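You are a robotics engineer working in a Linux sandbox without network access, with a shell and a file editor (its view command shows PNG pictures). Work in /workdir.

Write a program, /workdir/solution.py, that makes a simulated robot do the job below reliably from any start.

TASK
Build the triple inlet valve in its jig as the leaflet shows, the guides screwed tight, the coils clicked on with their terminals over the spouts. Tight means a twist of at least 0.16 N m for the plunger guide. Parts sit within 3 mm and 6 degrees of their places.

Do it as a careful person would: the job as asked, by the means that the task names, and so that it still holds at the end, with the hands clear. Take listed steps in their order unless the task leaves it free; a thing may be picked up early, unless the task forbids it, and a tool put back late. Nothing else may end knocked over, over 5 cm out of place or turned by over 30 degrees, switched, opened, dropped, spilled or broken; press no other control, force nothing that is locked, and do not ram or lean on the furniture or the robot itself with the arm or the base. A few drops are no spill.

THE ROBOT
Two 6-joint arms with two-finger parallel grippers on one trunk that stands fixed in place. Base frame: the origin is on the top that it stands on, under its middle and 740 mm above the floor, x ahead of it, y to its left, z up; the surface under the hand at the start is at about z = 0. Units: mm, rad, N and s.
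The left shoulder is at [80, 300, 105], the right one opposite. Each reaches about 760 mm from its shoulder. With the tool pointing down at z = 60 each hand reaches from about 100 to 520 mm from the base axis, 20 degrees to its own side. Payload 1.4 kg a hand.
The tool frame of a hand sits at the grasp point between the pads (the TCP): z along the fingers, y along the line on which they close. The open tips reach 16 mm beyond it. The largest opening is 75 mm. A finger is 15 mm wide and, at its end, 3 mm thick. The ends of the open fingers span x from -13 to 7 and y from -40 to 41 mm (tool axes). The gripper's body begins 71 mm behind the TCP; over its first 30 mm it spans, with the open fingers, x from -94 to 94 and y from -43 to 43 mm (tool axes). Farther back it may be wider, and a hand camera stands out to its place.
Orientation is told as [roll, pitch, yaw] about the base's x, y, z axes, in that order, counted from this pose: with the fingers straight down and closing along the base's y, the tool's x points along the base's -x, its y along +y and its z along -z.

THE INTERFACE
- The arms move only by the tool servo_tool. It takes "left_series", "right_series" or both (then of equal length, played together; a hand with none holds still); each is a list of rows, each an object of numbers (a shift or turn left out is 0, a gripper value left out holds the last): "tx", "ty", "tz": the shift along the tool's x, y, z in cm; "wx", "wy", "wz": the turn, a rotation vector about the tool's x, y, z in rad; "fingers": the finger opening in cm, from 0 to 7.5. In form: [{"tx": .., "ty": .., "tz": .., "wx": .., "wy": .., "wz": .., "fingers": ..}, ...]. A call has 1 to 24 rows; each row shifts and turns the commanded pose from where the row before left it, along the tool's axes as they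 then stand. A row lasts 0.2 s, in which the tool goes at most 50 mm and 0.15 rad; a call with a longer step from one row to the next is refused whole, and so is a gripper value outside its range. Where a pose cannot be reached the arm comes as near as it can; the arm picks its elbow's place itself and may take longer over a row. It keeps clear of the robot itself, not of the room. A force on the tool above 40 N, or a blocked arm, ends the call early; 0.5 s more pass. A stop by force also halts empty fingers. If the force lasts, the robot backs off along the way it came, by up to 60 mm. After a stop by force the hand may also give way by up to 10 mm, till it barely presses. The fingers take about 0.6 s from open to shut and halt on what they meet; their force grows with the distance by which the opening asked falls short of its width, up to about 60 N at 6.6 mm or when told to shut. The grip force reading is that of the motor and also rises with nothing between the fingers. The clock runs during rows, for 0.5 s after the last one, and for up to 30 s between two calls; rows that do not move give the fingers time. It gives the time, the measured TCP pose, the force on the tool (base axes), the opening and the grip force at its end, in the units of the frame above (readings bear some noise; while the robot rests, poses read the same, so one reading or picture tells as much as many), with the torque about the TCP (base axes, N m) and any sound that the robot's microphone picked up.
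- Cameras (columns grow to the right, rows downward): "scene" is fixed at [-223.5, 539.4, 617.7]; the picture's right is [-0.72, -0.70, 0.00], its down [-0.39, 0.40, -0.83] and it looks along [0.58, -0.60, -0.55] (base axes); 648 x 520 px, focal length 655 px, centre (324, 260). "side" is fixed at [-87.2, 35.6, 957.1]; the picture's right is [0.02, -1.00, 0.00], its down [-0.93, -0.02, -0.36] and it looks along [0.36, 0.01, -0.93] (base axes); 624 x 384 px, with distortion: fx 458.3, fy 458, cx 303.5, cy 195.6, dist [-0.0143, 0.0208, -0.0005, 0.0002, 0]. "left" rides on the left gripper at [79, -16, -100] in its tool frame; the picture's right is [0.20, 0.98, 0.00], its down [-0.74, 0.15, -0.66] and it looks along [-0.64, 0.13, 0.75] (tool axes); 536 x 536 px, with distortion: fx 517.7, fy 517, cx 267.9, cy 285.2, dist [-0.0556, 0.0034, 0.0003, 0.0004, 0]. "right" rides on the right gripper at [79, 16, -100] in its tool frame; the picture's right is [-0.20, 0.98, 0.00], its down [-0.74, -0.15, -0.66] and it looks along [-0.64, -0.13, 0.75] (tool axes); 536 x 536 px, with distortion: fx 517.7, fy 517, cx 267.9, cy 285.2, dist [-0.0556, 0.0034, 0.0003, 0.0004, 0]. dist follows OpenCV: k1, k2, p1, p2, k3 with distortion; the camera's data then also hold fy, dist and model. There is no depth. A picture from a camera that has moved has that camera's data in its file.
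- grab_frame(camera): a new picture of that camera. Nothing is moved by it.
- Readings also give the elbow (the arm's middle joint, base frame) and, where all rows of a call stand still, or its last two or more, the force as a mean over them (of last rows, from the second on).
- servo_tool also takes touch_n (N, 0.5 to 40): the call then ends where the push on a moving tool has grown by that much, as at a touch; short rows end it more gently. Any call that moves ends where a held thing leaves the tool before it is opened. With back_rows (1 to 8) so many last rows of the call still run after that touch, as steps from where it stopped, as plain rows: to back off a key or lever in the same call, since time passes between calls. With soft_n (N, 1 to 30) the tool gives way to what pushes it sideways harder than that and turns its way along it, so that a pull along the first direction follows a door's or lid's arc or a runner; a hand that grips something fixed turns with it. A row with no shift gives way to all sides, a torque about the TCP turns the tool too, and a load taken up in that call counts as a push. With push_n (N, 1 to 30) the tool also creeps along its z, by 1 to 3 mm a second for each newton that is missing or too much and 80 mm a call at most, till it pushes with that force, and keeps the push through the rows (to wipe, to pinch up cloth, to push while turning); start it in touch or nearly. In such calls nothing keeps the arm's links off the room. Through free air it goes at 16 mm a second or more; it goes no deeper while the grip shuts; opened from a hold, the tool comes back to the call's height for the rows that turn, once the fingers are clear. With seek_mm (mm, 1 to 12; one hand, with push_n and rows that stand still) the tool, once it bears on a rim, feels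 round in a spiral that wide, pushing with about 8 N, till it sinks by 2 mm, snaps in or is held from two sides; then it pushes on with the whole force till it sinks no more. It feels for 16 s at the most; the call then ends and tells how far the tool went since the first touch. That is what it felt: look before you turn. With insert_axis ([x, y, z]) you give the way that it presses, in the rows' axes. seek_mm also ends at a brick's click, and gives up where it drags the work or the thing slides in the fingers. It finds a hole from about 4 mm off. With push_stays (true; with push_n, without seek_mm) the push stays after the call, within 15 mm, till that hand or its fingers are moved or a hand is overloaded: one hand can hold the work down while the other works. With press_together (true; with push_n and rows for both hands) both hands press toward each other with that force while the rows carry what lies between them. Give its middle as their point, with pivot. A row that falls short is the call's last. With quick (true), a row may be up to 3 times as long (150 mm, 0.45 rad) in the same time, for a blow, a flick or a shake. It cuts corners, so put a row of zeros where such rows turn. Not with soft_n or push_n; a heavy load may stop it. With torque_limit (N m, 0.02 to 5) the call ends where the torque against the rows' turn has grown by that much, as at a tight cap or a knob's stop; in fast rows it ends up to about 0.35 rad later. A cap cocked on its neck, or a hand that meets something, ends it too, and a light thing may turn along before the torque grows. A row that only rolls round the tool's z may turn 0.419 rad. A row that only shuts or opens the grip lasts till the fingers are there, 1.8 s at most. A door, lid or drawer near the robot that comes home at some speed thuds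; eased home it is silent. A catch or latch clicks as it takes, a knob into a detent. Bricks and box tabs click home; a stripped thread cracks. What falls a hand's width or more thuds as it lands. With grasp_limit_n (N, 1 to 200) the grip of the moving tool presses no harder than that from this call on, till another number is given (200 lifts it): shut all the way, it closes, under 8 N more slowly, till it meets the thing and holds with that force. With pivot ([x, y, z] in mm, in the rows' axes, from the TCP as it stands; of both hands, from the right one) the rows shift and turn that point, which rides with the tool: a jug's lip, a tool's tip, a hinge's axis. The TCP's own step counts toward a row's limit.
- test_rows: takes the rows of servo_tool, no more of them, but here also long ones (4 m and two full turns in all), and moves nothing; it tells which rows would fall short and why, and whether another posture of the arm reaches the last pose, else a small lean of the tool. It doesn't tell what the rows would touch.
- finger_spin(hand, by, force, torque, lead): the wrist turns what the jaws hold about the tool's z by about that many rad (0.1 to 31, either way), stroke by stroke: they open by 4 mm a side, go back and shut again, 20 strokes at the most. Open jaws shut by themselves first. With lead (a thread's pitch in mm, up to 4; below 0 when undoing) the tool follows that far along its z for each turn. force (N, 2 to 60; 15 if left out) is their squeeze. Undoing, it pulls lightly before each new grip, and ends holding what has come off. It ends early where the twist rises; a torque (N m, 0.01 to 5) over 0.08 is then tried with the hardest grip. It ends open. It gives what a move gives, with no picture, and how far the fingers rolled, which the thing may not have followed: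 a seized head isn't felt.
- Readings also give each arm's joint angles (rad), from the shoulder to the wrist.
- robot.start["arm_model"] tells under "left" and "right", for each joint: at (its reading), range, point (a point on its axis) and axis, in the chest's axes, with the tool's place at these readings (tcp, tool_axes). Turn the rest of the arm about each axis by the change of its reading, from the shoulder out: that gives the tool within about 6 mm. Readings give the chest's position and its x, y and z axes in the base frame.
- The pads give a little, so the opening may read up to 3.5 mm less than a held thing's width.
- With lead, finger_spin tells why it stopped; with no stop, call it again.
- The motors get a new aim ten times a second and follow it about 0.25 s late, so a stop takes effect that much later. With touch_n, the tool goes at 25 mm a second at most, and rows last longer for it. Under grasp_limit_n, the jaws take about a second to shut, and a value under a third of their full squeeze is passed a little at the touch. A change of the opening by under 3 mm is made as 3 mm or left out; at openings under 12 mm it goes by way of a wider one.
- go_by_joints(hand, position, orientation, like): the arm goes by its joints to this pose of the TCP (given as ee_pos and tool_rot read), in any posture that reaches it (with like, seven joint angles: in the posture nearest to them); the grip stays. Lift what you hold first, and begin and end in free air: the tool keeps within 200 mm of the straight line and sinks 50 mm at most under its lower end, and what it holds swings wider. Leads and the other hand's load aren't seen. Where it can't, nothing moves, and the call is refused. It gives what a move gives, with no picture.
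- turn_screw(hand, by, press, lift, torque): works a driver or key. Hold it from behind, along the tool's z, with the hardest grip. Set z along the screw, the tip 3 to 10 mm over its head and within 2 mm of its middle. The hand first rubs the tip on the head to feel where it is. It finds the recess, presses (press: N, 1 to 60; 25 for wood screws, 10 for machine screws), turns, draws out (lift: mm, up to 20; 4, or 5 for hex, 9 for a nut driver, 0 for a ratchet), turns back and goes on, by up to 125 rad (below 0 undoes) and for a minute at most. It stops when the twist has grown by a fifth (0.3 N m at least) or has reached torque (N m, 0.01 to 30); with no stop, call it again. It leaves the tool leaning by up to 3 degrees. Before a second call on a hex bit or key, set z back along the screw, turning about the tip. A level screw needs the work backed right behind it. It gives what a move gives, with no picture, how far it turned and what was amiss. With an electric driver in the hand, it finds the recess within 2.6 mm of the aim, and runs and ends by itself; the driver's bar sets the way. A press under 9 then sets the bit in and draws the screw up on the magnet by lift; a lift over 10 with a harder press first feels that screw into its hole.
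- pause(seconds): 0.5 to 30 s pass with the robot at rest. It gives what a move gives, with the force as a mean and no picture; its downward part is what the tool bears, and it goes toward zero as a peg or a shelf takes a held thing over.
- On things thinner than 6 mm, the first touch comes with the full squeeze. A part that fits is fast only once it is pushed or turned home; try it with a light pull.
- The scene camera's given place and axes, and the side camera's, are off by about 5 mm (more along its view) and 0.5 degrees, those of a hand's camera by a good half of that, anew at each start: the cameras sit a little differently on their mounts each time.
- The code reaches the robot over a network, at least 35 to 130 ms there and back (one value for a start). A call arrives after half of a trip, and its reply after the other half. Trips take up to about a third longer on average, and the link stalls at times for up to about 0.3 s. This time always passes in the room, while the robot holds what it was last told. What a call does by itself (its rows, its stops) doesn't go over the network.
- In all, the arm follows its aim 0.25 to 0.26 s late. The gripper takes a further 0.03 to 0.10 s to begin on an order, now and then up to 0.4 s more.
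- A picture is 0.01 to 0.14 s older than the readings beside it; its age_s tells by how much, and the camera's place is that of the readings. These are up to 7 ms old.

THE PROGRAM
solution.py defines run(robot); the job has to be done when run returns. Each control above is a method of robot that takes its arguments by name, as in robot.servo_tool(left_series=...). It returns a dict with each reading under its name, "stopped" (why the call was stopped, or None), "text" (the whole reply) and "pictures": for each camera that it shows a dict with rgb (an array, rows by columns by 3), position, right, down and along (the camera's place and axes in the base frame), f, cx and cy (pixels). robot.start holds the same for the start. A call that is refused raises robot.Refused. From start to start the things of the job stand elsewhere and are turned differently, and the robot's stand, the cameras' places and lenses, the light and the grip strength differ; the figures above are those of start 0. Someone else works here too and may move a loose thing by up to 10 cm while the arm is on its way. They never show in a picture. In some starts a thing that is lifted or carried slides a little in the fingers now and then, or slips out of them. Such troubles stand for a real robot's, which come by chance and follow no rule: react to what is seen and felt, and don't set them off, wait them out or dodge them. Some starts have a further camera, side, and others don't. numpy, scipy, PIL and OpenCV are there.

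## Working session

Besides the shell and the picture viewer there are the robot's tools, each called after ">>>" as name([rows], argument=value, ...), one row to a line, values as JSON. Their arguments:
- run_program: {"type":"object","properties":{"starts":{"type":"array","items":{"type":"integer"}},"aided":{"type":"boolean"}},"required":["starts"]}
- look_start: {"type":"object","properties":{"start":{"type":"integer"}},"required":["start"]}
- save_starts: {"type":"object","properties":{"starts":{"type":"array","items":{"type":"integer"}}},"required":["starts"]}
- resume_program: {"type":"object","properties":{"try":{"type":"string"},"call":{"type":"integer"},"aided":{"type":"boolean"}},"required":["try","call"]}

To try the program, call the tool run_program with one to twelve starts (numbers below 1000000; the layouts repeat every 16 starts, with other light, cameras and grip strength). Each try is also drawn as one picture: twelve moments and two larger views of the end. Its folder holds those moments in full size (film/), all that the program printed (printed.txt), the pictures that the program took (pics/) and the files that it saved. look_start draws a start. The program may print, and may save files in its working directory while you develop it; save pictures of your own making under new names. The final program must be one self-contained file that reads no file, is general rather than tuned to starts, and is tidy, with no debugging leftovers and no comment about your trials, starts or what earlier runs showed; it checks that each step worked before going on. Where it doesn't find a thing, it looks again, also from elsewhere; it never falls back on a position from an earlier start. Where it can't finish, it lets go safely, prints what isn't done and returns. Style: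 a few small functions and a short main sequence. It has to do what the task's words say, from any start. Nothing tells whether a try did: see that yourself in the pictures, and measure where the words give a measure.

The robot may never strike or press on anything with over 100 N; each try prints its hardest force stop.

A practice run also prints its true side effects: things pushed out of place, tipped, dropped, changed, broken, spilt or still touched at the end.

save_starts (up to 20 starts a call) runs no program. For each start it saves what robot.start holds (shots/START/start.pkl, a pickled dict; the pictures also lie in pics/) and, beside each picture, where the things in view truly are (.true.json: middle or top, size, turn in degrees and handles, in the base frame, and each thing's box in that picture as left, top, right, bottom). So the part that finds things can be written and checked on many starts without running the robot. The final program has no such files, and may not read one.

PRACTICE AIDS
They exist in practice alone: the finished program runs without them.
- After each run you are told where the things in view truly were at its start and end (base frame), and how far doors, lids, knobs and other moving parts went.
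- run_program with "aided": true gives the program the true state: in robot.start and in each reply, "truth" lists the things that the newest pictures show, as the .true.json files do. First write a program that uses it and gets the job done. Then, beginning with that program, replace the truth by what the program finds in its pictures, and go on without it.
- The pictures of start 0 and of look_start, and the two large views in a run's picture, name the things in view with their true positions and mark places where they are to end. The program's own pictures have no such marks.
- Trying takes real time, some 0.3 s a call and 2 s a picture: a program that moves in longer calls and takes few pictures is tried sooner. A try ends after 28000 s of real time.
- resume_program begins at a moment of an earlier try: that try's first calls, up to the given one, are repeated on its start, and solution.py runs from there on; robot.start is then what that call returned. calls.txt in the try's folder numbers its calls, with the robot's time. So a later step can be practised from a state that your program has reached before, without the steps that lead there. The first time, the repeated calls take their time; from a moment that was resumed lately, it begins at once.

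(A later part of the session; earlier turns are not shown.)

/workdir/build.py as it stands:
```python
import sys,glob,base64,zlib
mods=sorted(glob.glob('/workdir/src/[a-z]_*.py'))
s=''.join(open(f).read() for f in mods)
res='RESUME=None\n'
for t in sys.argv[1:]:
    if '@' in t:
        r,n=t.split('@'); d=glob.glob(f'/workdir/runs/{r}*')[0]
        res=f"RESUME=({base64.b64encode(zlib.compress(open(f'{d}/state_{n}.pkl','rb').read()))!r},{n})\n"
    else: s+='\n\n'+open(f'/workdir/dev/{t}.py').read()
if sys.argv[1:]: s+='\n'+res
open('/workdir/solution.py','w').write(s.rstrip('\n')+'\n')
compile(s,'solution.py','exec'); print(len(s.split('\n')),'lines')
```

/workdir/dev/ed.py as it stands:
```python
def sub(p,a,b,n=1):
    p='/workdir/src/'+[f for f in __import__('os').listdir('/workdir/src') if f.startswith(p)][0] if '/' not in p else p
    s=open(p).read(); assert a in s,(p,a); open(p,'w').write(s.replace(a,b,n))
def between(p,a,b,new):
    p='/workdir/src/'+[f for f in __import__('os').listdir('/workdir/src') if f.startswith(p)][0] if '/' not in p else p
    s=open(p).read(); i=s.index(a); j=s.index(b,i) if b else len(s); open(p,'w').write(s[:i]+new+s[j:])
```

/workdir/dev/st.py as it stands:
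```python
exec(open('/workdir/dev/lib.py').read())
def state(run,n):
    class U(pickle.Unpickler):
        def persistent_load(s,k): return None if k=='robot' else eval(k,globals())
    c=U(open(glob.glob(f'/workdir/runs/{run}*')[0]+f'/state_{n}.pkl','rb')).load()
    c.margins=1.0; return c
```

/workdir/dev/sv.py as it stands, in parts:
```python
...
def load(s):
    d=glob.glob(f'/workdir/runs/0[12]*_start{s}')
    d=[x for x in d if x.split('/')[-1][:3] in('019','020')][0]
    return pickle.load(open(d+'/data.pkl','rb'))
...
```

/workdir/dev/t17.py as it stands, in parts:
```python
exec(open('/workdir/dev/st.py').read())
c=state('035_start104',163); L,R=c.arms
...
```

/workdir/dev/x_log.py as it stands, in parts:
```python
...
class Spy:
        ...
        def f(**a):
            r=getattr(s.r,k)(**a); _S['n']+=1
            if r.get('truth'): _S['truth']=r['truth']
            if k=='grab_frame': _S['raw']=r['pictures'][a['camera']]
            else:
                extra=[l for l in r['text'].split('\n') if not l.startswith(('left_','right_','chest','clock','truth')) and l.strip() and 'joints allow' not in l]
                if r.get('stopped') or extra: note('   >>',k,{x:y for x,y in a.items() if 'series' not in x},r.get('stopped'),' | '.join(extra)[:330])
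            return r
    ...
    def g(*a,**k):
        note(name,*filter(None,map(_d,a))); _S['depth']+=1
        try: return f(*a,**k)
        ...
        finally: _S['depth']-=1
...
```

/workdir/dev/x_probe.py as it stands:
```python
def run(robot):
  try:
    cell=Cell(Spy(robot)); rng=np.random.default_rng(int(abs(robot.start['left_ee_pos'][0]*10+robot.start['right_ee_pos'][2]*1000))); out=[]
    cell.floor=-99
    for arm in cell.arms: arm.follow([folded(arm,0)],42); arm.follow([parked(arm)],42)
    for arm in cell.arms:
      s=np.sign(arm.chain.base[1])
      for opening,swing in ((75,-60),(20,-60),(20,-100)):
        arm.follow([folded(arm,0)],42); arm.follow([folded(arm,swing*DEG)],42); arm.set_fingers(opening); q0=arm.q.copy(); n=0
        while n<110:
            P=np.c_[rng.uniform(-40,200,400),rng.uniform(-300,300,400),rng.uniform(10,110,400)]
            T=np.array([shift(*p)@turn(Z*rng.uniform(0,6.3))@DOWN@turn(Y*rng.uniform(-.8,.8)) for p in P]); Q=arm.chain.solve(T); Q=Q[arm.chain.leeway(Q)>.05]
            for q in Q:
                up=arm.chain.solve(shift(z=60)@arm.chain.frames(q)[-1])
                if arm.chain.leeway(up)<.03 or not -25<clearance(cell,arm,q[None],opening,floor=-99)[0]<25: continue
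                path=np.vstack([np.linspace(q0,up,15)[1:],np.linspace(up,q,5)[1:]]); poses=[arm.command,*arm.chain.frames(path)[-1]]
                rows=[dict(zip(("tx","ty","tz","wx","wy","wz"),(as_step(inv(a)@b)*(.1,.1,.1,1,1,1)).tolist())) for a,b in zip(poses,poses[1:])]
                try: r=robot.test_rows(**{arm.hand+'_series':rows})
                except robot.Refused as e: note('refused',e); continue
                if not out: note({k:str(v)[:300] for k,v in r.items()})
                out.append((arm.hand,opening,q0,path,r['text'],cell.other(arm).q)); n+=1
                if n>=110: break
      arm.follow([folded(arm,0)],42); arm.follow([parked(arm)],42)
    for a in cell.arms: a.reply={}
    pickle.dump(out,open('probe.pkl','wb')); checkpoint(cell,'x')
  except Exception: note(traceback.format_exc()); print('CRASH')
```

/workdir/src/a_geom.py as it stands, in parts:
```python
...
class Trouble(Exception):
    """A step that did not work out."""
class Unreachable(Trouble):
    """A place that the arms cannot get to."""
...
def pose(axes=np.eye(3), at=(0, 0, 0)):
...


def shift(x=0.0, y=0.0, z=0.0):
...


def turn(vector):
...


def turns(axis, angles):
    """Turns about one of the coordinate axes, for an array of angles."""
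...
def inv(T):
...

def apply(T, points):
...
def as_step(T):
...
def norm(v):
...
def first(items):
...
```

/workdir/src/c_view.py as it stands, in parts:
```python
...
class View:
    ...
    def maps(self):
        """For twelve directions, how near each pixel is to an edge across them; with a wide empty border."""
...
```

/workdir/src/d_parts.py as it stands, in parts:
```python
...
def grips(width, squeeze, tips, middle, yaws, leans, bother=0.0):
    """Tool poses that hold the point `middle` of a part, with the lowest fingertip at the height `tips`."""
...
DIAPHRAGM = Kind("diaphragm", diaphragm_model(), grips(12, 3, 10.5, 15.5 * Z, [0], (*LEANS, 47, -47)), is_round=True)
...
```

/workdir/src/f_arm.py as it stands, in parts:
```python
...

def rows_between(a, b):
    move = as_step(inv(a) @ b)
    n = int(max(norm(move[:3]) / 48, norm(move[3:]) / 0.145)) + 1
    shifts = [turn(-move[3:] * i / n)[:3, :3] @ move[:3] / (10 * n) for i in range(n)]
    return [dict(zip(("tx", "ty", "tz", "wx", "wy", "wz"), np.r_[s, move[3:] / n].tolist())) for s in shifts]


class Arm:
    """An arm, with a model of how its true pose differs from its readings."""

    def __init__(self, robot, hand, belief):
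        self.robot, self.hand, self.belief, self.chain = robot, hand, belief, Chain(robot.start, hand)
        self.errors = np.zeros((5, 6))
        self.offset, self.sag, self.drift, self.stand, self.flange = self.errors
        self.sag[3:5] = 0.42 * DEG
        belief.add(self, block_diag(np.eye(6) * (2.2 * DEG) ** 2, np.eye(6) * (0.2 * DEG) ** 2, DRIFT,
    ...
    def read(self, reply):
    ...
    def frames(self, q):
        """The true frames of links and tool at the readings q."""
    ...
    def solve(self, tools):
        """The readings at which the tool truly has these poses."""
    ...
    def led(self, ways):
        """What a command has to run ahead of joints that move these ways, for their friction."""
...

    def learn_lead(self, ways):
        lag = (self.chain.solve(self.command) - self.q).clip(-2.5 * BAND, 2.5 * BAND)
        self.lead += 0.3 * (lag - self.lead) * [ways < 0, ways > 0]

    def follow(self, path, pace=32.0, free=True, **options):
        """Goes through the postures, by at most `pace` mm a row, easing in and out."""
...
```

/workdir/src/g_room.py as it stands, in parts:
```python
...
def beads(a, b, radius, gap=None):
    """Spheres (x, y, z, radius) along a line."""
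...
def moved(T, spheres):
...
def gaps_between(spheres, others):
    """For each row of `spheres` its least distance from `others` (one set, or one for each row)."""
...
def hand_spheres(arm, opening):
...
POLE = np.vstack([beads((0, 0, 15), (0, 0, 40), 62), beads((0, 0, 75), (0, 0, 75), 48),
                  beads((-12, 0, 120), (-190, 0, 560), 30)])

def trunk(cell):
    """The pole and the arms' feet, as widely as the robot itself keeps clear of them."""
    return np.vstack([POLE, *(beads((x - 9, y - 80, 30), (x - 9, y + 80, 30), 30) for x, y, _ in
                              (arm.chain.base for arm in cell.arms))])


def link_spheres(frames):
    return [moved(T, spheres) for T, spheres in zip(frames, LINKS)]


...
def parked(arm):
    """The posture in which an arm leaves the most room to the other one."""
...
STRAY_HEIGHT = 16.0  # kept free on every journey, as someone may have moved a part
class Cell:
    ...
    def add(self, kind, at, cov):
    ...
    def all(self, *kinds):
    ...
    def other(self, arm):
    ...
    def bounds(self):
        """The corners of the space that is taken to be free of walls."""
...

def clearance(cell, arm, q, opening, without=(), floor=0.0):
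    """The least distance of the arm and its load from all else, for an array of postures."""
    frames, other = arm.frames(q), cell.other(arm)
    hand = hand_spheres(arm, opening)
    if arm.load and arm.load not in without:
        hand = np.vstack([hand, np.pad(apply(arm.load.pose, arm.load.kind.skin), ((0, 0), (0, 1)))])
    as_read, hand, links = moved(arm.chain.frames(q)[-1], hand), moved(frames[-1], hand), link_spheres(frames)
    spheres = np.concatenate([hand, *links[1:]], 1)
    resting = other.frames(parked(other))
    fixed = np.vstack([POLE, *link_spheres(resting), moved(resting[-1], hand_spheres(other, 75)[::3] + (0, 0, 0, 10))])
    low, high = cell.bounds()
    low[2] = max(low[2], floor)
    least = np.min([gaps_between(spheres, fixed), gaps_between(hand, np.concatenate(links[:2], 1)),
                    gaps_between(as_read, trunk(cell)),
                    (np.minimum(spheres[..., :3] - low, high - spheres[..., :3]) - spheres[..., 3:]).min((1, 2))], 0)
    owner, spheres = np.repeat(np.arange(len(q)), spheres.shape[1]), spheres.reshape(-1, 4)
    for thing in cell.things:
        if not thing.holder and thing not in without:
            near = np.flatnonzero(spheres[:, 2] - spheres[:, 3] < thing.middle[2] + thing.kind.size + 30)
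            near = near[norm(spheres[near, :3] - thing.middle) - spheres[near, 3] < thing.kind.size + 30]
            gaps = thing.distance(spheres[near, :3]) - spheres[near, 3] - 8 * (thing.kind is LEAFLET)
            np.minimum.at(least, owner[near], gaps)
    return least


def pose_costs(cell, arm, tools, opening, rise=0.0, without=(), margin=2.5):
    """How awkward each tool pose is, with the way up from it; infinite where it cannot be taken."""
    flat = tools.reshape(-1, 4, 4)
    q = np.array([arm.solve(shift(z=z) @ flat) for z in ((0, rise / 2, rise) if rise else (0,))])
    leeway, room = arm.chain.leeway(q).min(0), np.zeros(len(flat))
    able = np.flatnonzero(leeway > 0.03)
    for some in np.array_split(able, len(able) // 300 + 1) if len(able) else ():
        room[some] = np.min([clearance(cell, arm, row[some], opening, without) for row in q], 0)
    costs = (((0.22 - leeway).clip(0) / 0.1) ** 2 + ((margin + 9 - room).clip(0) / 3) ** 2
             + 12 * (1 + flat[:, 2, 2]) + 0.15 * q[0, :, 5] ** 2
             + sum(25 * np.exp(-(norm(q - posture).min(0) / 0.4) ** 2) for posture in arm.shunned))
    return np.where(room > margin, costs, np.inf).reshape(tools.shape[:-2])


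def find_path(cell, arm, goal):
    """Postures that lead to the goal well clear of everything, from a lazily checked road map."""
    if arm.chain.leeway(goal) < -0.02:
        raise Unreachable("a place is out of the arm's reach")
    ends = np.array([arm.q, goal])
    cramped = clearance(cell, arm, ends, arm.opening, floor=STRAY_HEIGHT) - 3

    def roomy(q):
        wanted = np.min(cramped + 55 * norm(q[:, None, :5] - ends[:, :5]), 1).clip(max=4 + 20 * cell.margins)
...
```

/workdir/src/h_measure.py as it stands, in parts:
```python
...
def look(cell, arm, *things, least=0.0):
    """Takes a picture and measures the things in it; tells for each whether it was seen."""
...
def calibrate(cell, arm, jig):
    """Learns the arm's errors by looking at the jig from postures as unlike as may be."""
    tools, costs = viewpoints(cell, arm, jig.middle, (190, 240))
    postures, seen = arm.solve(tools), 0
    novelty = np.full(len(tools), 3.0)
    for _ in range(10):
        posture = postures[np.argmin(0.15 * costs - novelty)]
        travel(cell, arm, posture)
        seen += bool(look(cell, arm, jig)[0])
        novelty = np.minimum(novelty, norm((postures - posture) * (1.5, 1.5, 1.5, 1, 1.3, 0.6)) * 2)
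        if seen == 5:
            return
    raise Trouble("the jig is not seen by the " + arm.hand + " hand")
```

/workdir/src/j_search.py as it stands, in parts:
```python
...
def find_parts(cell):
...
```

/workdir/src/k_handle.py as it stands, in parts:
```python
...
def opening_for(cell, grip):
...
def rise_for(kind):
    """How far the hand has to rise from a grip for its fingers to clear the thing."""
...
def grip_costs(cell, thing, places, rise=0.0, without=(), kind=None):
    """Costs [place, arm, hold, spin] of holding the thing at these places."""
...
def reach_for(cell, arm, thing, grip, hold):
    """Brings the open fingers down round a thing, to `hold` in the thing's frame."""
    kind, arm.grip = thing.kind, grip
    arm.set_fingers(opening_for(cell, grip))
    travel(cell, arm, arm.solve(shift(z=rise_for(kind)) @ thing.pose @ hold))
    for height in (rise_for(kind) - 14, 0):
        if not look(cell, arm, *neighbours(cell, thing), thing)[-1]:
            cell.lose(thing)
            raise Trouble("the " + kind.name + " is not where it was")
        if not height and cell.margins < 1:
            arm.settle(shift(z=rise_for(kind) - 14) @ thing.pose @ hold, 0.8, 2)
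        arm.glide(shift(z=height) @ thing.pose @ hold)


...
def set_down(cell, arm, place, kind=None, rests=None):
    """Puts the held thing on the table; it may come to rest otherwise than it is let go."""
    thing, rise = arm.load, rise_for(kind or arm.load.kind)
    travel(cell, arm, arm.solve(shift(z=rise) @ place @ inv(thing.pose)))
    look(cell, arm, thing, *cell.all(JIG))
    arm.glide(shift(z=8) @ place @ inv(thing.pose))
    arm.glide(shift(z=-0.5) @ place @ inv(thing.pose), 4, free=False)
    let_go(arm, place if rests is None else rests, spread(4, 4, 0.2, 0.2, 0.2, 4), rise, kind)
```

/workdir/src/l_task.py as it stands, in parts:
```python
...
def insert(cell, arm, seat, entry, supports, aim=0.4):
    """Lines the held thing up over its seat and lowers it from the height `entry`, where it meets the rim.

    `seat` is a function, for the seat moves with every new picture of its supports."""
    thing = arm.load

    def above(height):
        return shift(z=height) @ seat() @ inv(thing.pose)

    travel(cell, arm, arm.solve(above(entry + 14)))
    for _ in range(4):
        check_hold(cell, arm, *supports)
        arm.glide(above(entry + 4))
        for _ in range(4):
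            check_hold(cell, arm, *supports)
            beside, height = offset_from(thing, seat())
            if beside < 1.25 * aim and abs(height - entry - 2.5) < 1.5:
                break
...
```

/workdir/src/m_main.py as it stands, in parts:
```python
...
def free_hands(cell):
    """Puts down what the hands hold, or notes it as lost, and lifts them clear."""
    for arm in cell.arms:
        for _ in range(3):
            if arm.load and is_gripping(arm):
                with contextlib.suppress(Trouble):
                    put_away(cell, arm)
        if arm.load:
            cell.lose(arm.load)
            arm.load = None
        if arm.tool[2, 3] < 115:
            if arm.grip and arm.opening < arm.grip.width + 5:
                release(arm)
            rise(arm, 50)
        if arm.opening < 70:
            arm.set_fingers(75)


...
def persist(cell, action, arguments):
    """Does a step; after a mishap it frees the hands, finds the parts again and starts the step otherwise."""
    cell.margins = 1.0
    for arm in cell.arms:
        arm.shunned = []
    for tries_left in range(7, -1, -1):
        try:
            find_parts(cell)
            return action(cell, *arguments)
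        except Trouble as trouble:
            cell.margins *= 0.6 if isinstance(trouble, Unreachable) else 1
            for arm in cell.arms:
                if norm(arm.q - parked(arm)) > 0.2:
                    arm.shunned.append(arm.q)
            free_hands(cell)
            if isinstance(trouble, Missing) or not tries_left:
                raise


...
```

```bash
cd /workdir && head -c 900 runs/036_start5/log.txt; ls runs/036_start5; python3 - <<'E'
import pickle,collections,re
o=pickle.load(open('/workdir/runs/036_start5/probe.pkl','rb')); print(len(o))
c=collections.Counter(re.sub(r'[\d.]+','N',x[4])[:230] for x in o)
for k,v in c.most_common(7): print(v,repr(k))
print([x[4] for x in o if 'short' in x[4]][3])
E
```

```text
[   7     7s]   fingers 75 -> 75.0 0.0 crept [0.02 0.15 0.  ]
[   7     7s] {'stopped': 'None', 'text': "left hand would fall short: row 18 (row 18: the arm would meet the robot's body; short by 9.0 mm and 0.0 rad; no clear posture reaches the last pose from here; it does with the tool turned by [0.227, 0.454, -0.14] rad about the base axes)", 'left hand would fall short': "row 18 (row 18: the arm would meet the robot's body; short by 9.0 mm and 0.0 rad; no clear posture reaches the last pose from here; it does with the tool turned by [0.227, 0.454, -0.14] rad about the base axes)", 'truth': "[{'name': 'valve body', 'centre': [423.0, 234.0, 17.0], 'size': [150.0, 75.0, 34.0], 'yaw': -145.0, 'tilt': 0, 'foot_top_z': [0.0, 34.0]}, {'name': 'diaphragm', 'centre': [140.0, 196.0, 10.0], 'size': [22.0, 22.0, 19.0], 'yaw': 114.0, 'tilt': 0, 'foot_top_z': [0.0, 19.0]}, {'name': 'plunger', 'centrcalls.txt
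film
film.png
log.txt
o
pics
printed.txt
probe.pkl
solution.py
state_26.pkl
660
318 'every row is in reach'
9 "left hand would fall short: row N, N, N, N (row N: the arm would meet the robot's body; short by N mm and N rad; no clear posture reaches the last pose from here)"
9 "left hand would fall short: row N (row N: the arm would meet the robot's body; short by N mm and N rad; no clear posture reaches the last pose from here; it does with the tool turned by [N, N, N] rad about the base axes)"
8 "left hand would fall short: row N, N, N, N, N, N, N, N (row N: the arm would meet the robot's body; short by N mm and N rad; another posture of the arm reaches the last pose)"
8 "left hand would fall short: row N, N (row N: the arm would meet the robot's body; short by N mm and N rad; no clear posture reaches the last pose from here)"
8 "right hand would fall short: row N, N, N, N (row N: the arm would meet the robot's body; short by N mm and N rad; no clear posture reaches the last pose from here)"
8 "right hand would fall short: row N, N, N (row N: the arm would meet the robot's body; short by N mm and N rad; no clear posture reaches the last pose from here)"
left hand would fall short: row 16, 17, 18 (row 16: the arm would meet the robot's body; short by 15.0 mm and 0.0 rad; no clear posture reaches the last pose from here; it does with the tool turned by [0.332, -0.401, 0.105] rad about the base axes)
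```

```bash
cd /workdir && cat > dev/t18.py <<'E'
exec(open('/workdir/dev/st.py').read())
import re,collections
c=state('036_start5',26); o=pickle.load(open('/workdir/runs/036_start5/probe.pkl','rb'))
rows=[]
for hand,opening,q0,path,text,qo in o:
    m=re.search(r'\(row (\d+): ([^;]*);(?: short by ([\d.]+))?',text); k=int(m[1])-1 if m else len(path); why=m[2][-22:] if m else ''
    for i in range(max(0,min(k,len(path))-3),min(k+1,len(path))): rows.append((hand,opening,path[i],i==k,why if i==k else '',float(m[3] or 0) if i==k else 0,qo))
def feats(hand,opening,q,qo):
    a=c.arms[hand=='right']; b=c.other(a); fr=a.chain.frames(q); fo=b.chain.frames(qo); Ls=link_spheres(fr); O=np.vstack(link_spheres(fo)+[moved(fo[-1],hand_spheres(b,75))]); T=trunk(c); feet=T[len(POLE):]
    H=moved(fr[-1],hand_spheres(a,opening)); H7=moved(fr[-1],hand_spheres(a,75)); g=gaps_between
    return dict(hp=g(H,POLE),hp7=g(H7,POLE),hf=g(H,feet),hf7=g(H7,feet),l1=g(Ls[1],POLE),l2=g(Ls[2],POLE),l3=g(Ls[3],POLE),l4=g(Ls[4],POLE),own=g(H,np.vstack(Ls[:2])),own7=g(H7,np.vstack(Ls[:2])),oth=g(H,O),oth7=g(H7,O),lo=g(np.vstack(Ls[1:]),O))
F=[feats(r[0],r[1],r[2],r[6]) for r in rows]; keys=list(F[0]); A=np.array([[f[k] for k in keys] for f in F]); bad=np.array([r[3] for r in rows]); op=np.array([r[1] for r in rows])
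print(collections.Counter(r[4] for r in rows))
for o_ in (75,20): print('allowed: lowest',o_,{k:np.sort(A[~bad&(op==o_),i])[[0,2,8]].round().astype(int).tolist() for i,k in enumerate(keys)})
mine=A[:,[keys.index(k) for k in 'hp hf l1 l2 l3 l4 own oth lo'.split()]].min(1)
print(keys)
for i in np.argsort(-mine*bad)[:34]: print(rows[i][0][0],rows[i][1],rows[i][4][-12:],rows[i][5],'mine',round(mine[i]),{k:int(v) for k,v in F[i].items() if v<mine[i]+22 and v<45})
pickle.dump((rows,keys,A),open('/workdir/dev/probe_f.pkl','wb'))
E
python3 dev/t18.py
```

```text
Counter({'': 1970, " meet the robot's body": 332, 'uld meet the other arm': 10})
allowed: lowest 75 {'hp': [-20, -14, -12], 'hp7': [-20, -14, -12], 'hf': [4, 6, 11], 'hf7': [4, 6, 11], 'l1': [54, 70, 102], 'l2': [16, 20, 41], 'l3': [2, 8, 15], 'l4': [15, 21, 34], 'own': [-5, -5, 1], 'own7': [-5, -5, 1], 'oth': [7, 8, 21], 'oth7': [7, 8, 21], 'lo': [16, 27, 38]}
allowed: lowest 20 {'hp': [-21, -18, -14], 'hp7': [-37, -33, -31], 'hf': [1, 6, 8], 'hf7': [-19, -13, -8], 'l1': [92, 92, 99], 'l2': [-3, 0, 28], 'l3': [-4, 2, 8], 'l4': [9, 11, 24], 'own': [-7, -6, -2], 'own7': [-23, -21, -17], 'oth': [8, 16, 19], 'oth7': [2, 3, 9], 'lo': [19, 26, 33]}
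['hp', 'hp7', 'hf', 'hf7', 'l1', 'l2', 'l3', 'l4', 'own', 'own7', 'oth', 'oth7', 'lo']
l 20 he other arm 9.0 mine 20 {'hp': 38, 'hp7': 38, 'oth': 24, 'oth7': 26, 'lo': 20}
l 20 robot's body 8.0 mine 19 {'hf': 21, 'hf7': 31, 'oth': 19, 'oth7': 19}
l 75 robot's body 9.0 mine 19 {'hf': 18, 'hf7': 18, 'own': 30, 'own7': 30}
r 20 he other arm 12.0 mine 18 {'hf': 29, 'hf7': 37, 'oth': 17, 'oth7': 19, 'lo': 19}
l 20 robot's body 5.0 mine 17 {'hf': 20, 'hf7': 22, 'own': 17, 'own7': 0}
r 75 robot's body 4.0 mine 17 {'hf': 20, 'hf7': 20, 'oth': 17, 'oth7': 17}
r 20 he other arm 9.0 mine 17 {'hf7': 37, 'oth': 27, 'oth7': 12, 'lo': 17}
l 20 he other arm 4.0 mine 17 {'lo': 16}
l 75 robot's body 9.0 mine 17 {'hf': 16, 'hf7': 16, 'own': 26, 'own7': 26}
r 20 robot's body 15.0 mine 16 {'hf': 16, 'hf7': 21}
l 75 robot's body 6.0 mine 15 {'hf': 15, 'hf7': 15, 'own': 31, 'own7': 31}
l 20 robot's body 5.0 mine 15 {'hf': 15, 'hf7': 3, 'own': 36, 'own7': 10}
l 20 robot's body 4.0 mine 15 {'hf': 14, 'hf7': -9, 'own': 30, 'own7': 21}
l 75 robot's body 15.0 mine 15 {'hf': 16, 'hf7': 16, 'own': 14, 'own7': 14}
l 75 robot's body 6.0 mine 15 {'hf': 14, 'hf7': 14, 'oth': 30, 'oth7': 30}
r 20 robot's body 4.0 mine 15 {'hf': 14, 'hf7': -2, 'oth': 34, 'oth7': 17}
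r 20 robot's body 6.0 mine 14 {'hp': 17, 'hp7': 0, 'l3': 14}
r 75 robot's body 6.0 mine 14 {'hf': 13, 'hf7': 13, 'own': 28, 'own7': 28}
r 20 robot's body 10.0 mine 14 {'hf': 13, 'hf7': -12, 'own': 32, 'own7': 21}
r 75 robot's body 7.0 mine 12 {'hf': 11, 'hf7': 11, 'own': 29, 'own7': 29}
r 20 robot's body 6.0 mine 11 {'hf': 16, 'hf7': 2, 'own': 11, 'own7': -12}
l 75 robot's body 4.0 mine 11 {'hf': 26, 'hf7': 26, 'oth': 11, 'oth7': 11}
l 75 robot's body 8.0 mine 11 {'hf': 11, 'hf7': 11}
l 20 robot's body 8.0 mine 10 {'hp': 25, 'hp7': 3, 'l3': 10}
r 20 robot's body 8.0 mine 10 {'hp': 30, 'hp7': 28, 'l3': 10}
r 20 he other arm 19.0 mine 10 {'oth7': 22, 'lo': 10}
l 20 robot's body 8.0 mine 10 {'hp': 21, 'hp7': 1, 'l3': 10}
l 75 robot's body 6.0 mine 10 {'hp': 19, 'hp7': 19, 'hf': 9, 'hf7': 9}
r 75 robot's body 10.0 mine 10 {'hf': 9, 'hf7': 9, 'own': 11, 'own7': 11}
r 75 robot's body 5.0 mine 10 {'hp': 9, 'hp7': 9, 'hf': 14, 'hf7': 14, 'l3': 21}
l 20 robot's body 8.0 mine 9 {'hp7': 24, 'l3': 9}
l 75 robot's body 10.0 mine 9 {'hf': 9, 'hf7': 9, 'own': 16, 'own7': 16}
r 20 robot's body 5.0 mine 9 {'hp': 14, 'hp7': -2, 'l3': 8}
l 20 robot's body 6.0 mine 9 {'hf': 8, 'hf7': 0, 'own': 11, 'own7': -15}
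```

```bash
cd /workdir && python3 - <<'E'
exec(open('/workdir/dev/ed.py').read())
between('f_','def rows_between','class Arm','''def row_of(move):
    return dict(zip(("tx", "ty", "tz", "wx", "wy", "wz"), np.r_[move[:3] / 10, move[3:]].tolist()))


def rows_between(a, b):
    move = as_step(inv(a) @ b)
    n = int(max(norm(move[:3]) / 48, norm(move[3:]) / 0.145)) + 1
    return [row_of(np.r_[turn(-move[3:] * i / n)[:3, :3] @ move[:3], move[3:]] / n) for i in range(n)]


''')
sub('f_','''    def learn_lead(self''','''    def meets_itself(self, postures):
        """Asks the robot whether it would refuse to go through these postures, with a little to spare."""
        commands = postures + 1.5 * self.led(np.diff([self.q, *postures], axis=0))
        poses = [self.command, *self.chain.frames(commands)[-1]]
        rows = [row_of(as_step(inv(a) @ b)) for a, b in zip(poses, poses[1:])]
        try:
            return "would meet" in self.robot.test_rows(**{self.hand + "_series": rows})["text"]
        except self.robot.Refused:
            return True

    def learn_lead(self''')
between('g_','def clearance(','    owner, spheres = ','''def clearance(cell, arm, q, opening, without=(), floor=0.0):
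    """For an array of postures, how far the arm and its load are from the other arm, the trunk and the room."""
    frames, other = arm.frames(q), cell.other(arm)
    hand = hand_spheres(arm, opening)
    if arm.load and arm.load not in without:
        hand = np.vstack([hand, np.pad(apply(arm.load.pose, arm.load.kind.skin), ((0, 0), (0, 1)))])
    as_read, hand, links = moved(arm.chain.frames(q)[-1], hand), moved(frames[-1], hand), link_spheres(frames)
    spheres = np.concatenate([hand, *links[1:]], 1)
    resting = other.frames(parked(other))
    resting = np.vstack([*link_spheres(resting), moved(resting[-1], hand_spheres(other, 75)[::3] + (0, 0, 0, 10))])
    to_robot = gaps_between(spheres, resting), np.min([gaps_between(spheres, POLE), gaps_between(as_read, trunk(cell)),
                                                       gaps_between(hand, np.concatenate(links[:2], 1))], 0)
    low, high = cell.bounds()
    low[2] = max(low[2], floor)
    least = (np.minimum(spheres[..., :3] - low, high - spheres[..., :3]) - spheres[..., 3:]).min((1, 2))
''')
sub('g_','''            np.minimum.at(least, owner[near], gaps)
    return least
''','''            np.minimum.at(least, owner[near], gaps)
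    return np.array([*to_robot, least])
''')
sub('g_','for row in q], 0)','for row in q], (0, 1))')
between('g_','def find_path',None,'''def is_refused(cell, arm, path):
    """Whether the robot's own guard would stop an arm on its way through these postures."""
    corners = [arm.q, *path]
    q = np.vstack([np.linspace(a, b, 24 // len(path) + 1)[1:] for a, b in zip(corners, corners[1:])])
    return clearance(cell, arm, q, arm.opening)[:2].min() < 35 and arm.meets_itself(q)


def routes(cell, arm, goal):
    """Yields ever longer ways to the goal that are well clear of everything, from lazily checked road maps."""
    ends = np.array([arm.q, goal])
    cramped = clearance(cell, arm, ends, arm.opening, floor=STRAY_HEIGHT)[:, None] - 3

    def roomy(q):
        wanted = np.min(cramped + 55 * norm(q[:, None, :5] - ends[:, :5]), -1).clip(max=4 + 20 * cell.margins)
        leeway = min(arm.chain.leeway(ends).min() - 0.01, 0.02)
        return (clearance(cell, arm, q, arm.opening, floor=STRAY_HEIGHT) > wanted).all(0) & (arm.chain.leeway(q) > leeway)

    for count, scatter in ((0, 0), (60, 0.15), (150, 0.35), (250, 0.7)):
        nodes = arm.q + cell.dice.uniform(-0.4, 1.4, (count, 1)).clip(0, 1) * (goal - arm.q)
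        nodes += scatter * (cell.dice.normal(size=(count, 6)) - (0, 0.6, 0.3, 0, 0, 0))
        nodes = np.vstack([ends, nodes[roomy(nodes)] if count else nodes])
        lengths, checked = norm(nodes[:, None] - nodes) + 0.3, set()
        for _ in range(250):
            before = dijkstra(lengths, indices=1, return_predecessors=True)[1]
            if before[0] < 0:
                break
            route = [0]
            while route[-1] != 1:
                route.append(before[route[-1]])
            for a, b in zip(route, route[1:]):
                if (a, b) not in checked and not roomy(np.linspace(*nodes[[a, b]], int(lengths[a, b] / 0.04))).all():
                    break
                checked.add((a, b))
            else:
                yield nodes[route[1:]]
                a, b = route[:2] if is_refused(cell, arm, nodes[route[1:2]]) else route[-2:]
            lengths[a, b] = lengths[b, a] = 0


def go_to(cell, arm, goal, sink=0.0):
    """Takes an arm to a posture from which its hand can go straight down by `sink`."""
    onward = [arm.solve(shift(z=-sink) @ arm.frames(goal)[-1]), goal] if sink else []
    for path in itertools.islice(routes(cell, arm, goal), 12 * (arm.chain.leeway(goal) > -0.02)):
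        if not is_refused(cell, arm, [*path, *onward]):
            if not all(arm.follow([q]) for q in path):
                raise Trouble("the arm was stopped on its way")
            return
    arm.shunned.append(goal)
    raise Unreachable("there is no free way for the arm")


def travel(cell, arm, goal, sink=0.0):
    """Like go_to, with the other arm parked first."""
    other = cell.other(arm)
    if norm(other.q - parked(other)) > 0.15:
        go_to(cell, other, parked(other))
    if norm(arm.q - goal) > 0.01:
        go_to(cell, arm, goal, sink)


''')
sub('k_','travel(cell, arm, arm.solve(shift(z=rise_for(kind)) @ thing.pose @ hold))','travel(cell, arm, arm.solve(shift(z=rise_for(kind)) @ thing.pose @ hold), rise_for(kind))')
sub('k_','travel(cell, arm, arm.solve(shift(z=rise) @ place @ inv(thing.pose)))','travel(cell, arm, arm.solve(shift(z=rise) @ place @ inv(thing.pose)), rise)')
sub('l_','travel(cell, arm, arm.solve(above(entry + 14)))','travel(cell, arm, arm.solve(above(entry + 14)), entry + 14)')
sub('m_','''        if arm.opening < 70:
''','''        if arm.opening < 70 and clearance(cell, arm, arm.q[None], 75).min() > 10:
''')
sub('h_','''        travel(cell, arm, posture)
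        seen += bool(look(cell, arm, jig)[0])
''','''        with contextlib.suppress(Trouble):
            travel(cell, arm, posture)
            seen += bool(look(cell, arm, jig)[0])
''')
E
cat > dev/t19.py <<'E'
exec(open('/workdir/dev/st.py').read())
c=state('035_start104',163); t=[t for t in c.all(DIAPHRAGM) if not t.done][0]
for m in (1,.6,.2):
  c.margins=m; C=grip_costs(c,t,[t.pose])[0]
  for side in (0,1):
    a=c.arms[side]; print(m,a.hand,np.isfinite(C[side]).sum())
    for k in np.argsort(C[side].ravel())[:3]:
        h,s=np.unravel_index(k,C[side].shape)
        if np.isinf(C[side,h,s]): break
        T=t.pose@t.kind.spins[s]@t.kind.holds[h][1]; q=a.solve(np.array([T,shift(z=rise_for(DIAPHRAGM))@T]))
        print('   ',C[side,h,s].round(1),h,s,q[0],a.chain.leeway(q).min().round(2),clearance(c,a,q,opening_for(c,t.kind.grips[0]),[t]).round().tolist())
E
python3 dev/t19.py; grep -A32 "reach_for left diaphragm@\[  3" runs/031_start88/log.txt | grep -v "see " | cut -c1-140 | head -16
```

```text
1 left 0
1 right 4
    6.6 6 3 [ 1.77 -0.67  0.63  1.25 -0.43  0.8 ] 0.1 [[15.0, 22.0], [6.0, 9.0], [10.0, 39.0]]
    8.1 6 4 [ 1.75 -0.76  0.81  1.06 -0.33  0.52] 0.2 [[16.0, 23.0], [4.0, 15.0], [10.0, 39.0]]
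    9.0 8 4 [ 1.79 -0.9   1.11  0.76 -0.46  0.51] 0.37 [[35.0, 37.0], [4.0, 10.0], [10.0, 39.0]]
0.6 left 0
0.6 right 8
    6.0 6 4 [ 1.75 -0.76  0.81  1.06 -0.33  0.52] 0.2 [[16.0, 22.0], [5.0, 17.0], [10.0, 39.0]]
    6.6 6 3 [ 1.77 -0.67  0.63  1.25 -0.43  0.8 ] 0.1 [[15.0, 21.0], [6.0, 9.0], [10.0, 39.0]]
    7.9 8 5 [ 1.75 -0.96  1.23  0.6  -0.29  0.25] 0.43 [[31.0, 33.0], [5.0, 16.0], [10.0, 39.0]]
0.2 left 0
0.2 right 10
    4.3 6 4 [ 1.75 -0.76  0.81  1.06 -0.33  0.52] 0.2 [[15.0, 22.0], [7.0, 18.0], [10.0, 39.0]]
    5.8 8 5 [ 1.75 -0.96  1.23  0.6  -0.29  0.25] 0.43 [[31.0, 34.0], [6.0, 17.0], [10.0, 39.0]]
    5.9 6 5 [ 1.73 -0.82  0.92  0.94 -0.21  0.26] 0.26 [[11.0, 18.0], [5.0, 17.0], [10.0, 39.0]]
[ 169   425s]   reach_for left diaphragm@[  3. 231.  10.]
[ 170   427s]      fingers 27.0 -> 27.0 0.1 crept [0.04 0.05 0.1 ]
[ 179   455s]      glide [ -7. 231.  41.] err (-2.2 -0.4 1.3 -0.3 1.0 0.0) F [0.3, 0.3, 1.5]
[ 181   457s]      glide [ -7. 230.  26.] err (-1.8 0.2 3.5 -0.1 0.8 0.1) F [-0.6, 0.0, 1.3]
[ 181   457s]   close_on left diaphragm@[  3. 230.  10.]
[ 185   461s]      settle (-2.0 0.3 3.3 -0.1 0.8 0.1) -> (0.0 0.1 0.1 0.5 -0.8 0.8) 3
[ 186   462s]      fingers 0 -> 7.2 5.7 crept [-1.33 -0.39  0.94]
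[ 187   465s]     glide [ -8. 229.  56.] err (-2.4 -0.7 2.4 -0.5 1.2 -0.0) F [0.0, 0.4, -1.7]
[ 188   466s] insert left 8
[ 194   496s]    glide [202. 272.  73.] err (-2.6 -0.6 -2.1 -0.4 1.5 0.0) F [0.0, -0.5, 2.0]
[ 195   498s]     offset [-3.38 -0.47  9.78] yaw 0.1
[ 201   505s]    settle (-3.4 -0.5 -0.7 -0.2 1.5 0.1) -> (-0.2 0.4 -0.6 0.3 0.2 0.5) 6
[ 202   508s]     offset [0.08 0.37 9.87] yaw 0.4
[ 203   510s]    glide [202. 272.  66.] err (-2.5 -1.3 -0.6 -0.7 1.0 -0.2) F [0.1, -1.2, 1.2]
[ 203   510s]     offset [-3.06 -1.6   4.53] yaw -0.2
[ 204   512s]    glide [202. 272.  61.] err (-2.6 -1.2 -0.7 -0.5 0.8 -0.1) F [0.5, 0.8, 1.0]
```

```bash
cd /workdir && cat > dev/t20.py <<'E'
exec(open('/workdir/dev/st.py').read())
for run,n in (('035_start104',163),):
  c=state(run,n); t=[t for t in c.all(DIAPHRAGM) if not t.done][0]; a=c.arms[0]; print(t.middle,a.chain.low.round(2),a.chain.high.round(2),a.chain.base); out=[]
  for h,(g,hold) in enumerate(t.kind.holds):
    for s,spin in enumerate(turns(Z,np.radians(np.arange(0,360,5)))):
        T=t.pose@spin@hold; q=a.solve(np.array([T,shift(z=14)@T,shift(z=rise_for(DIAPHRAGM))@T])); lw=a.chain.leeway(q).min()
        if lw>-.03:
            fr=a.frames(q); H=moved(fr[-1],hand_spheres(a,22)); Ls=link_spheres(fr); rd=moved(a.chain.frames(q)[-1],hand_spheres(a,22))
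            v=[gaps_between(np.concatenate([H,*Ls[1:]],1),POLE).min(),gaps_between(rd,trunk(c)).min(),gaps_between(H,np.concatenate(Ls[:2],1)).min(),clearance(c,a,q,22,[t])[2].min()]
            out.append((min(v),h,s*5,lw.round(2),q[0],np.round(v)))
  for o in sorted(out,key=lambda o:-min(o[0],100*o[3]))[:10]: print(*o[1:])
E
python3 dev/t20.py
```

```text
[  1.42 231.65  10.4 ] [-3.02 -3.11 -0.21 -1.3  -1.54 -2.06] [2.58 0.49 2.81 1.78 1.54 2.06] [ 60.  300.  104.9]
5 160 0.06 [-2.96 -1.62  2.26  1.41  0.24  0.47] [154.   2.   4.  11.]
1 175 0.22 [-2.64 -1.97  2.33  1.36  0.08  0.58] [141.   2.   4.  11.]
3 170 0.24 [-2.78 -1.78  2.28  1.38  0.16  0.51] [145.   2.   2.  11.]
5 165 0.12 [-2.9  -1.6   2.24  1.41  0.23  0.44] [151.   3.   2.  11.]
3 165 0.19 [-2.83 -1.8   2.3   1.38  0.18  0.54] [148.   1.   6.  11.]
1 170 0.21 [-2.68 -1.99  2.34  1.37  0.09  0.63] [143.   1.   4.  11.]
5 155 0.01 [-3.01 -1.65  2.28  1.4   0.26  0.5 ] [154.   2.   7.  11.]
7 160 0.01 [-3.01 -1.41  2.19  1.44  0.29  0.37] [155.   4.   2.  11.]
3 160 0.15 [-2.87 -1.83  2.32  1.38  0.19  0.58] [150.   1.   8.  11.]
7 165 0.07 [-2.95 -1.39  2.17  1.45  0.27  0.35] [154.   5.   1.  11.]
```

```bash
cd /workdir && python3 - <<'E'
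exec(open('/workdir/dev/ed.py').read())
between('g_','def trunk(cell)','def link_spheres','''def feet(cell):
    """The arms' feet, as widely as the robot's own guard keeps clear of them."""
    return np.vstack([beads((x - 9, y - 80, 30), (x - 9, y + 80, 30), 30) for x, y, _ in
                      (arm.chain.base for arm in cell.arms)])


''')
between('g_','    to_robot = ','    low, high = cell','''    guarded = np.minimum(gaps_between(as_read, feet(cell)), gaps_between(hand, np.concatenate(links[:2], 1)))
    to_robot = guarded, gaps_between(spheres, resting), gaps_between(spheres, POLE)
''')
sub('g_','''"""For an array of postures, how far the arm and its load are from the other arm, the trunk and the room."""''',
 '''"""For an array of postures, the distances to what the robot guards, the other arm, the pole and the room."""''')
sub('g_','np.zeros(len(flat))','np.zeros((len(flat), 4))')
sub('g_','''        room[some] = np.min([clearance(cell, arm, row[some], opening, without) for row in q], (0, 1))
''','''        room[some] = np.min([clearance(cell, arm, row[some], opening, without) for row in q], 0).T
''')
sub('g_','(margin + 9 - room).clip(0)','(margin + 9 - room.min(1)).clip(0)')
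between('g_','             + sum(25 * np.exp','\n\ndef is_refused','''             + sum(25 * np.exp(-(norm(q - posture).min(0) / near) ** 2)
                   for posture in arm.shunned for near in (0.1, 0.4)))
    return np.where((room + (5, 0, 0, 0)).min(1) > margin, costs, np.inf).reshape(tools.shape[:-2])
''')
sub('g_','arm.opening)[:2].min() < 35','arm.opening)[:3].min() < 35')
between('m_','    cell.margins = 1.0\n','\n\ndef run(','''    cell.margins, patience = 1.0, 8.0
    for arm in cell.arms:
        arm.shunned = []
    while True:
        try:
            find_parts(cell)
            return action(cell, *arguments)
        except Unreachable as trouble:
            cell.margins, patience, reason = 0.75 * cell.margins, patience - 0.4, trouble
        except Trouble as trouble:
            patience, reason = 0 if isinstance(trouble, Missing) else patience - 1, trouble
            for arm in cell.arms:
                if norm(arm.q - parked(arm)) > 0.2:
                    arm.shunned.append(arm.q)
        free_hands(cell)
        if patience <= 0:
            raise reason
''')
E
python3 dev/t19.py 2>&1 | cut -c1-170; python3 build.py x_log x_full
```

```text
1 left 10
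    13.3 5 11 [-2.9  -1.6   2.24  1.41  0.23  0.44] 0.12 [[2.0, 5.0], [470.0, 471.0], [148.0, 152.0], [11.0, 40.0]]
    15.0 3 11 [-2.83 -1.8   2.3   1.38  0.18  0.54] 0.19 [[2.0, 5.0], [466.0, 469.0], [145.0, 151.0], [11.0, 40.0]]
    16.8 1 11 [-2.71 -2.01  2.35  1.37  0.1   0.68] 0.2 [[1.0, 2.0], [463.0, 465.0], [142.0, 148.0], [11.0, 39.0]]
1 right 13
    6.6 6 3 [ 1.77 -0.67  0.63  1.25 -0.43  0.8 ] 0.1 [[7.0, 18.0], [15.0, 22.0], [6.0, 9.0], [10.0, 39.0]]
    8.1 6 4 [ 1.75 -0.76  0.81  1.06 -0.33  0.52] 0.2 [[4.0, 15.0], [16.0, 23.0], [20.0, 24.0], [10.0, 39.0]]
    9.0 8 4 [ 1.79 -0.9   1.11  0.76 -0.46  0.51] 0.37 [[6.0, 16.0], [35.0, 37.0], [4.0, 10.0], [10.0, 39.0]]
0.6 left 12
    13.0 3 11 [-2.83 -1.8   2.3   1.38  0.18  0.54] 0.19 [[3.0, 5.0], [468.0, 471.0], [147.0, 152.0], [11.0, 40.0]]
    13.3 5 11 [-2.9  -1.6   2.24  1.41  0.23  0.44] 0.12 [[2.0, 5.0], [472.0, 473.0], [150.0, 154.0], [11.0, 40.0]]
    14.7 1 11 [-2.71 -2.01  2.35  1.37  0.1   0.68] 0.2 [[1.0, 4.0], [463.0, 467.0], [144.0, 150.0], [11.0, 39.0]]
0.6 right 14
    6.0 6 4 [ 1.75 -0.76  0.81  1.06 -0.33  0.52] 0.2 [[5.0, 17.0], [16.0, 22.0], [20.0, 24.0], [10.0, 39.0]]
    6.6 6 3 [ 1.77 -0.67  0.63  1.25 -0.43  0.8 ] 0.1 [[8.0, 19.0], [15.0, 21.0], [6.0, 9.0], [10.0, 39.0]]
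    7.9 8 5 [ 1.75 -0.96  1.23  0.6  -0.29  0.25] 0.43 [[5.0, 16.0], [31.0, 33.0], [13.0, 19.0], [10.0, 39.0]]
0.2 left 13
    11.0 3 11 [-2.83 -1.8   2.3   1.38  0.18  0.54] 0.19 [[4.0, 6.0], [469.0, 472.0], [149.0, 154.0], [11.0, 40.0]]
    12.6 1 11 [-2.71 -2.01  2.35  1.37  0.1   0.68] 0.2 [[1.0, 4.0], [463.0, 467.0], [146.0, 151.0], [11.0, 39.0]]
    13.3 5 11 [-2.9  -1.6   2.24  1.41  0.23  0.44] 0.12 [[2.0, 5.0], [473.0, 475.0], [152.0, 155.0], [11.0, 40.0]]
0.2 right 16
    4.3 6 4 [ 1.75 -0.76  0.81  1.06 -0.33  0.52] 0.2 [[7.0, 18.0], [15.0, 22.0], [20.0, 24.0], [10.0, 39.0]]
    5.8 8 5 [ 1.75 -0.96  1.23  0.6  -0.29  0.25] 0.43 [[6.0, 17.0], [31.0, 34.0], [13.0, 19.0], [10.0, 39.0]]
    5.9 6 5 [ 1.73 -0.82  0.92  0.94 -0.21  0.26] 0.26 [[5.0, 17.0], [11.0, 18.0], [26.0, 31.0], [10.0, 39.0]]
1992 lines
```

```bash
cd /workdir && python3 - <<'E'
exec(open('/workdir/dev/ed.py').read())
sub('g_','((margin + 9 - room.min(1)).clip(0) / 3) ** 2','norm((np.add(margin, (9, 17, 12, 9)) - room).clip(0) / 3) ** 2')
sub('g_','(room + (5, 0, 0, 0)).min(1) > margin','(room + (5, -8, 0, 0)).min(1) > margin')
E
python3 dev/t19.py 2>&1 | cut -c1-170 | head -8; python3 build.py x_log x_full; grep -n "left the tool" -B12 -A32 runs/035_start*/log.txt | grep -v -E "fingers|settle|glide|CHECK" | cut -c11-190 | head -40
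```

```text
1 left 10
    13.4 5 11 [-2.9  -1.6   2.24  1.41  0.23  0.44] 0.12 [[2.0, 5.0], [470.0, 471.0], [148.0, 152.0], [11.0, 40.0]]
    15.1 3 11 [-2.83 -1.8   2.3   1.38  0.18  0.54] 0.19 [[2.0, 5.0], [466.0, 469.0], [145.0, 151.0], [11.0, 40.0]]
    16.9 1 11 [-2.71 -2.01  2.35  1.37  0.1   0.68] 0.2 [[1.0, 2.0], [463.0, 465.0], [142.0, 148.0], [11.0, 39.0]]
1 right 10
    9.6 6 4 [ 1.75 -0.76  0.81  1.06 -0.33  0.52] 0.2 [[4.0, 15.0], [16.0, 23.0], [20.0, 24.0], [10.0, 39.0]]
    11.1 8 5 [ 1.75 -0.96  1.23  0.6  -0.29  0.25] 0.43 [[3.0, 15.0], [31.0, 33.0], [13.0, 19.0], [10.0, 39.0]]
    14.0 8 6 [ 1.71 -0.99  1.29  0.53 -0.1   0.  ] 0.46 [[2.0, 12.0], [26.0, 29.0], [18.0, 26.0], [10.0, 39.0]]
1992 lines
tart80/log.txt-111-[  96   279s]      see valve bod ok s=0.70  (-0.5 -0.9 -0.3 -0.1 0.3 -0.1)
tart80/log.txt-113-[  98   281s]      see valve bod ok s=0.69  (-0.3 0.8 -0.3 0.1 0.1 -0.0)
tart80/log.txt-115-[  99   282s]   close_on left valve body@[413. 143.  16.]
tart80/log.txt-116-[ 100   283s]      see valve bod ok s=0.64  (-0.1 -0.2 -0.3 -0.0 0.1 -0.1)
tart80/log.txt-120-[ 103   288s]     see valve bod* ok s=0.64 WIDE (0.4 0.3 -1.2 0.1 0.2 -3.6)
tart80/log.txt-121-[ 103   288s] insert left 12
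tart80/log.txt:122:[ 104   291s]     >> servo_tool {} stopped in row 6 (left hand): the held thing left the tool; the commanded pose is now the measured one stopped in row 6 (left 
tart80/log.txt-123-[ 104   291s]  !! TROUBLE in insert : the arm was stopped on its way
tart80/log.txt-124-[ 104   291s] free_hands
tart80/log.txt-127-[ 107   294s] find_parts
tart80/log.txt-128-[ 107   294s]  comb_table
tart80/log.txt-129-[ 107   294s]   search_at
tart80/log.txt-130-[ 109   297s]      see jig ok s=0.70  (0.1 0.0 -0.0 -0.0 -0.0 0.0)
tart80/log.txt-131-[ 109   297s]      see rack out of view
tart80/log.txt-132-[ 109   297s]      see leaflet ok s=0.95  (0.3 -0.8 0.8 0.0 -0.1 -0.0)
tart80/log.txt-133-[ 109   299s]      see valve bod ok s=0.65  (0.1 0.0 0.3 -0.1 0.2 -0.0)
tart80/log.txt-134-[ 109   299s]    identify valve body [417.  96.   0.] True 1.8s ['0.65@0:169', '0.47@0:-11']
tart80/log.txt-135-[ 109   299s] fetch valve body@[421. 109.  17.]
tart80/log.txt-136-[ 109   299s]  pick left valve body@[421. 109.  17.]
tart80/log.txt-137-[ 109   299s]   reach_for left valve body@[421. 109.  17.]
tart80/log.txt-139-[ 112   303s]      see valve bod ok s=0.69  (-0.4 -0.8 0.1 0.1 0.0 -0.0)
tart80/log.txt-141-[ 114   306s]      see valve bod ok s=0.68  (-0.8 -0.6 0.1 -0.1 0.2 0.0)
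tart80/log.txt-143-[ 115   306s]   close_on left valve body@[421. 109.  17.]
tart80/log.txt-144-[ 116   308s]      see valve bod ok s=0.66  (-0.3 -0.1 -0.2 -0.0 0.1 -0.0)
tart80/log.txt-148-[ 122   313s]     see valve bod* ok s=0.62  (-0.0 1.1 0.0 0.1 -0.0 0.1)
tart80/log.txt-149-[ 122   313s] insert left 12
tart80/log.txt-150-[ 125   319s]    see valve bod* ok s=0.67  (-0.0 0.1 0.2 -0.0 -0.0 -0.0)
tart80/log.txt-151-[ 125   321s]    see jig ok s=0.87  (-0.9 -0.4 -0.2 -0.0 0.1 -0.0)
tart80/log.txt-153-[ 127   323s]    see valve bod* ok s=0.67  (0.0 0.0 0.1 -0.0 -0.0 -0.0)
tart80/log.txt-154-[ 127   323s]    see jig ok s=0.85  (0.6 0.1 0.1 0.0 -0.0 -0.0)
```

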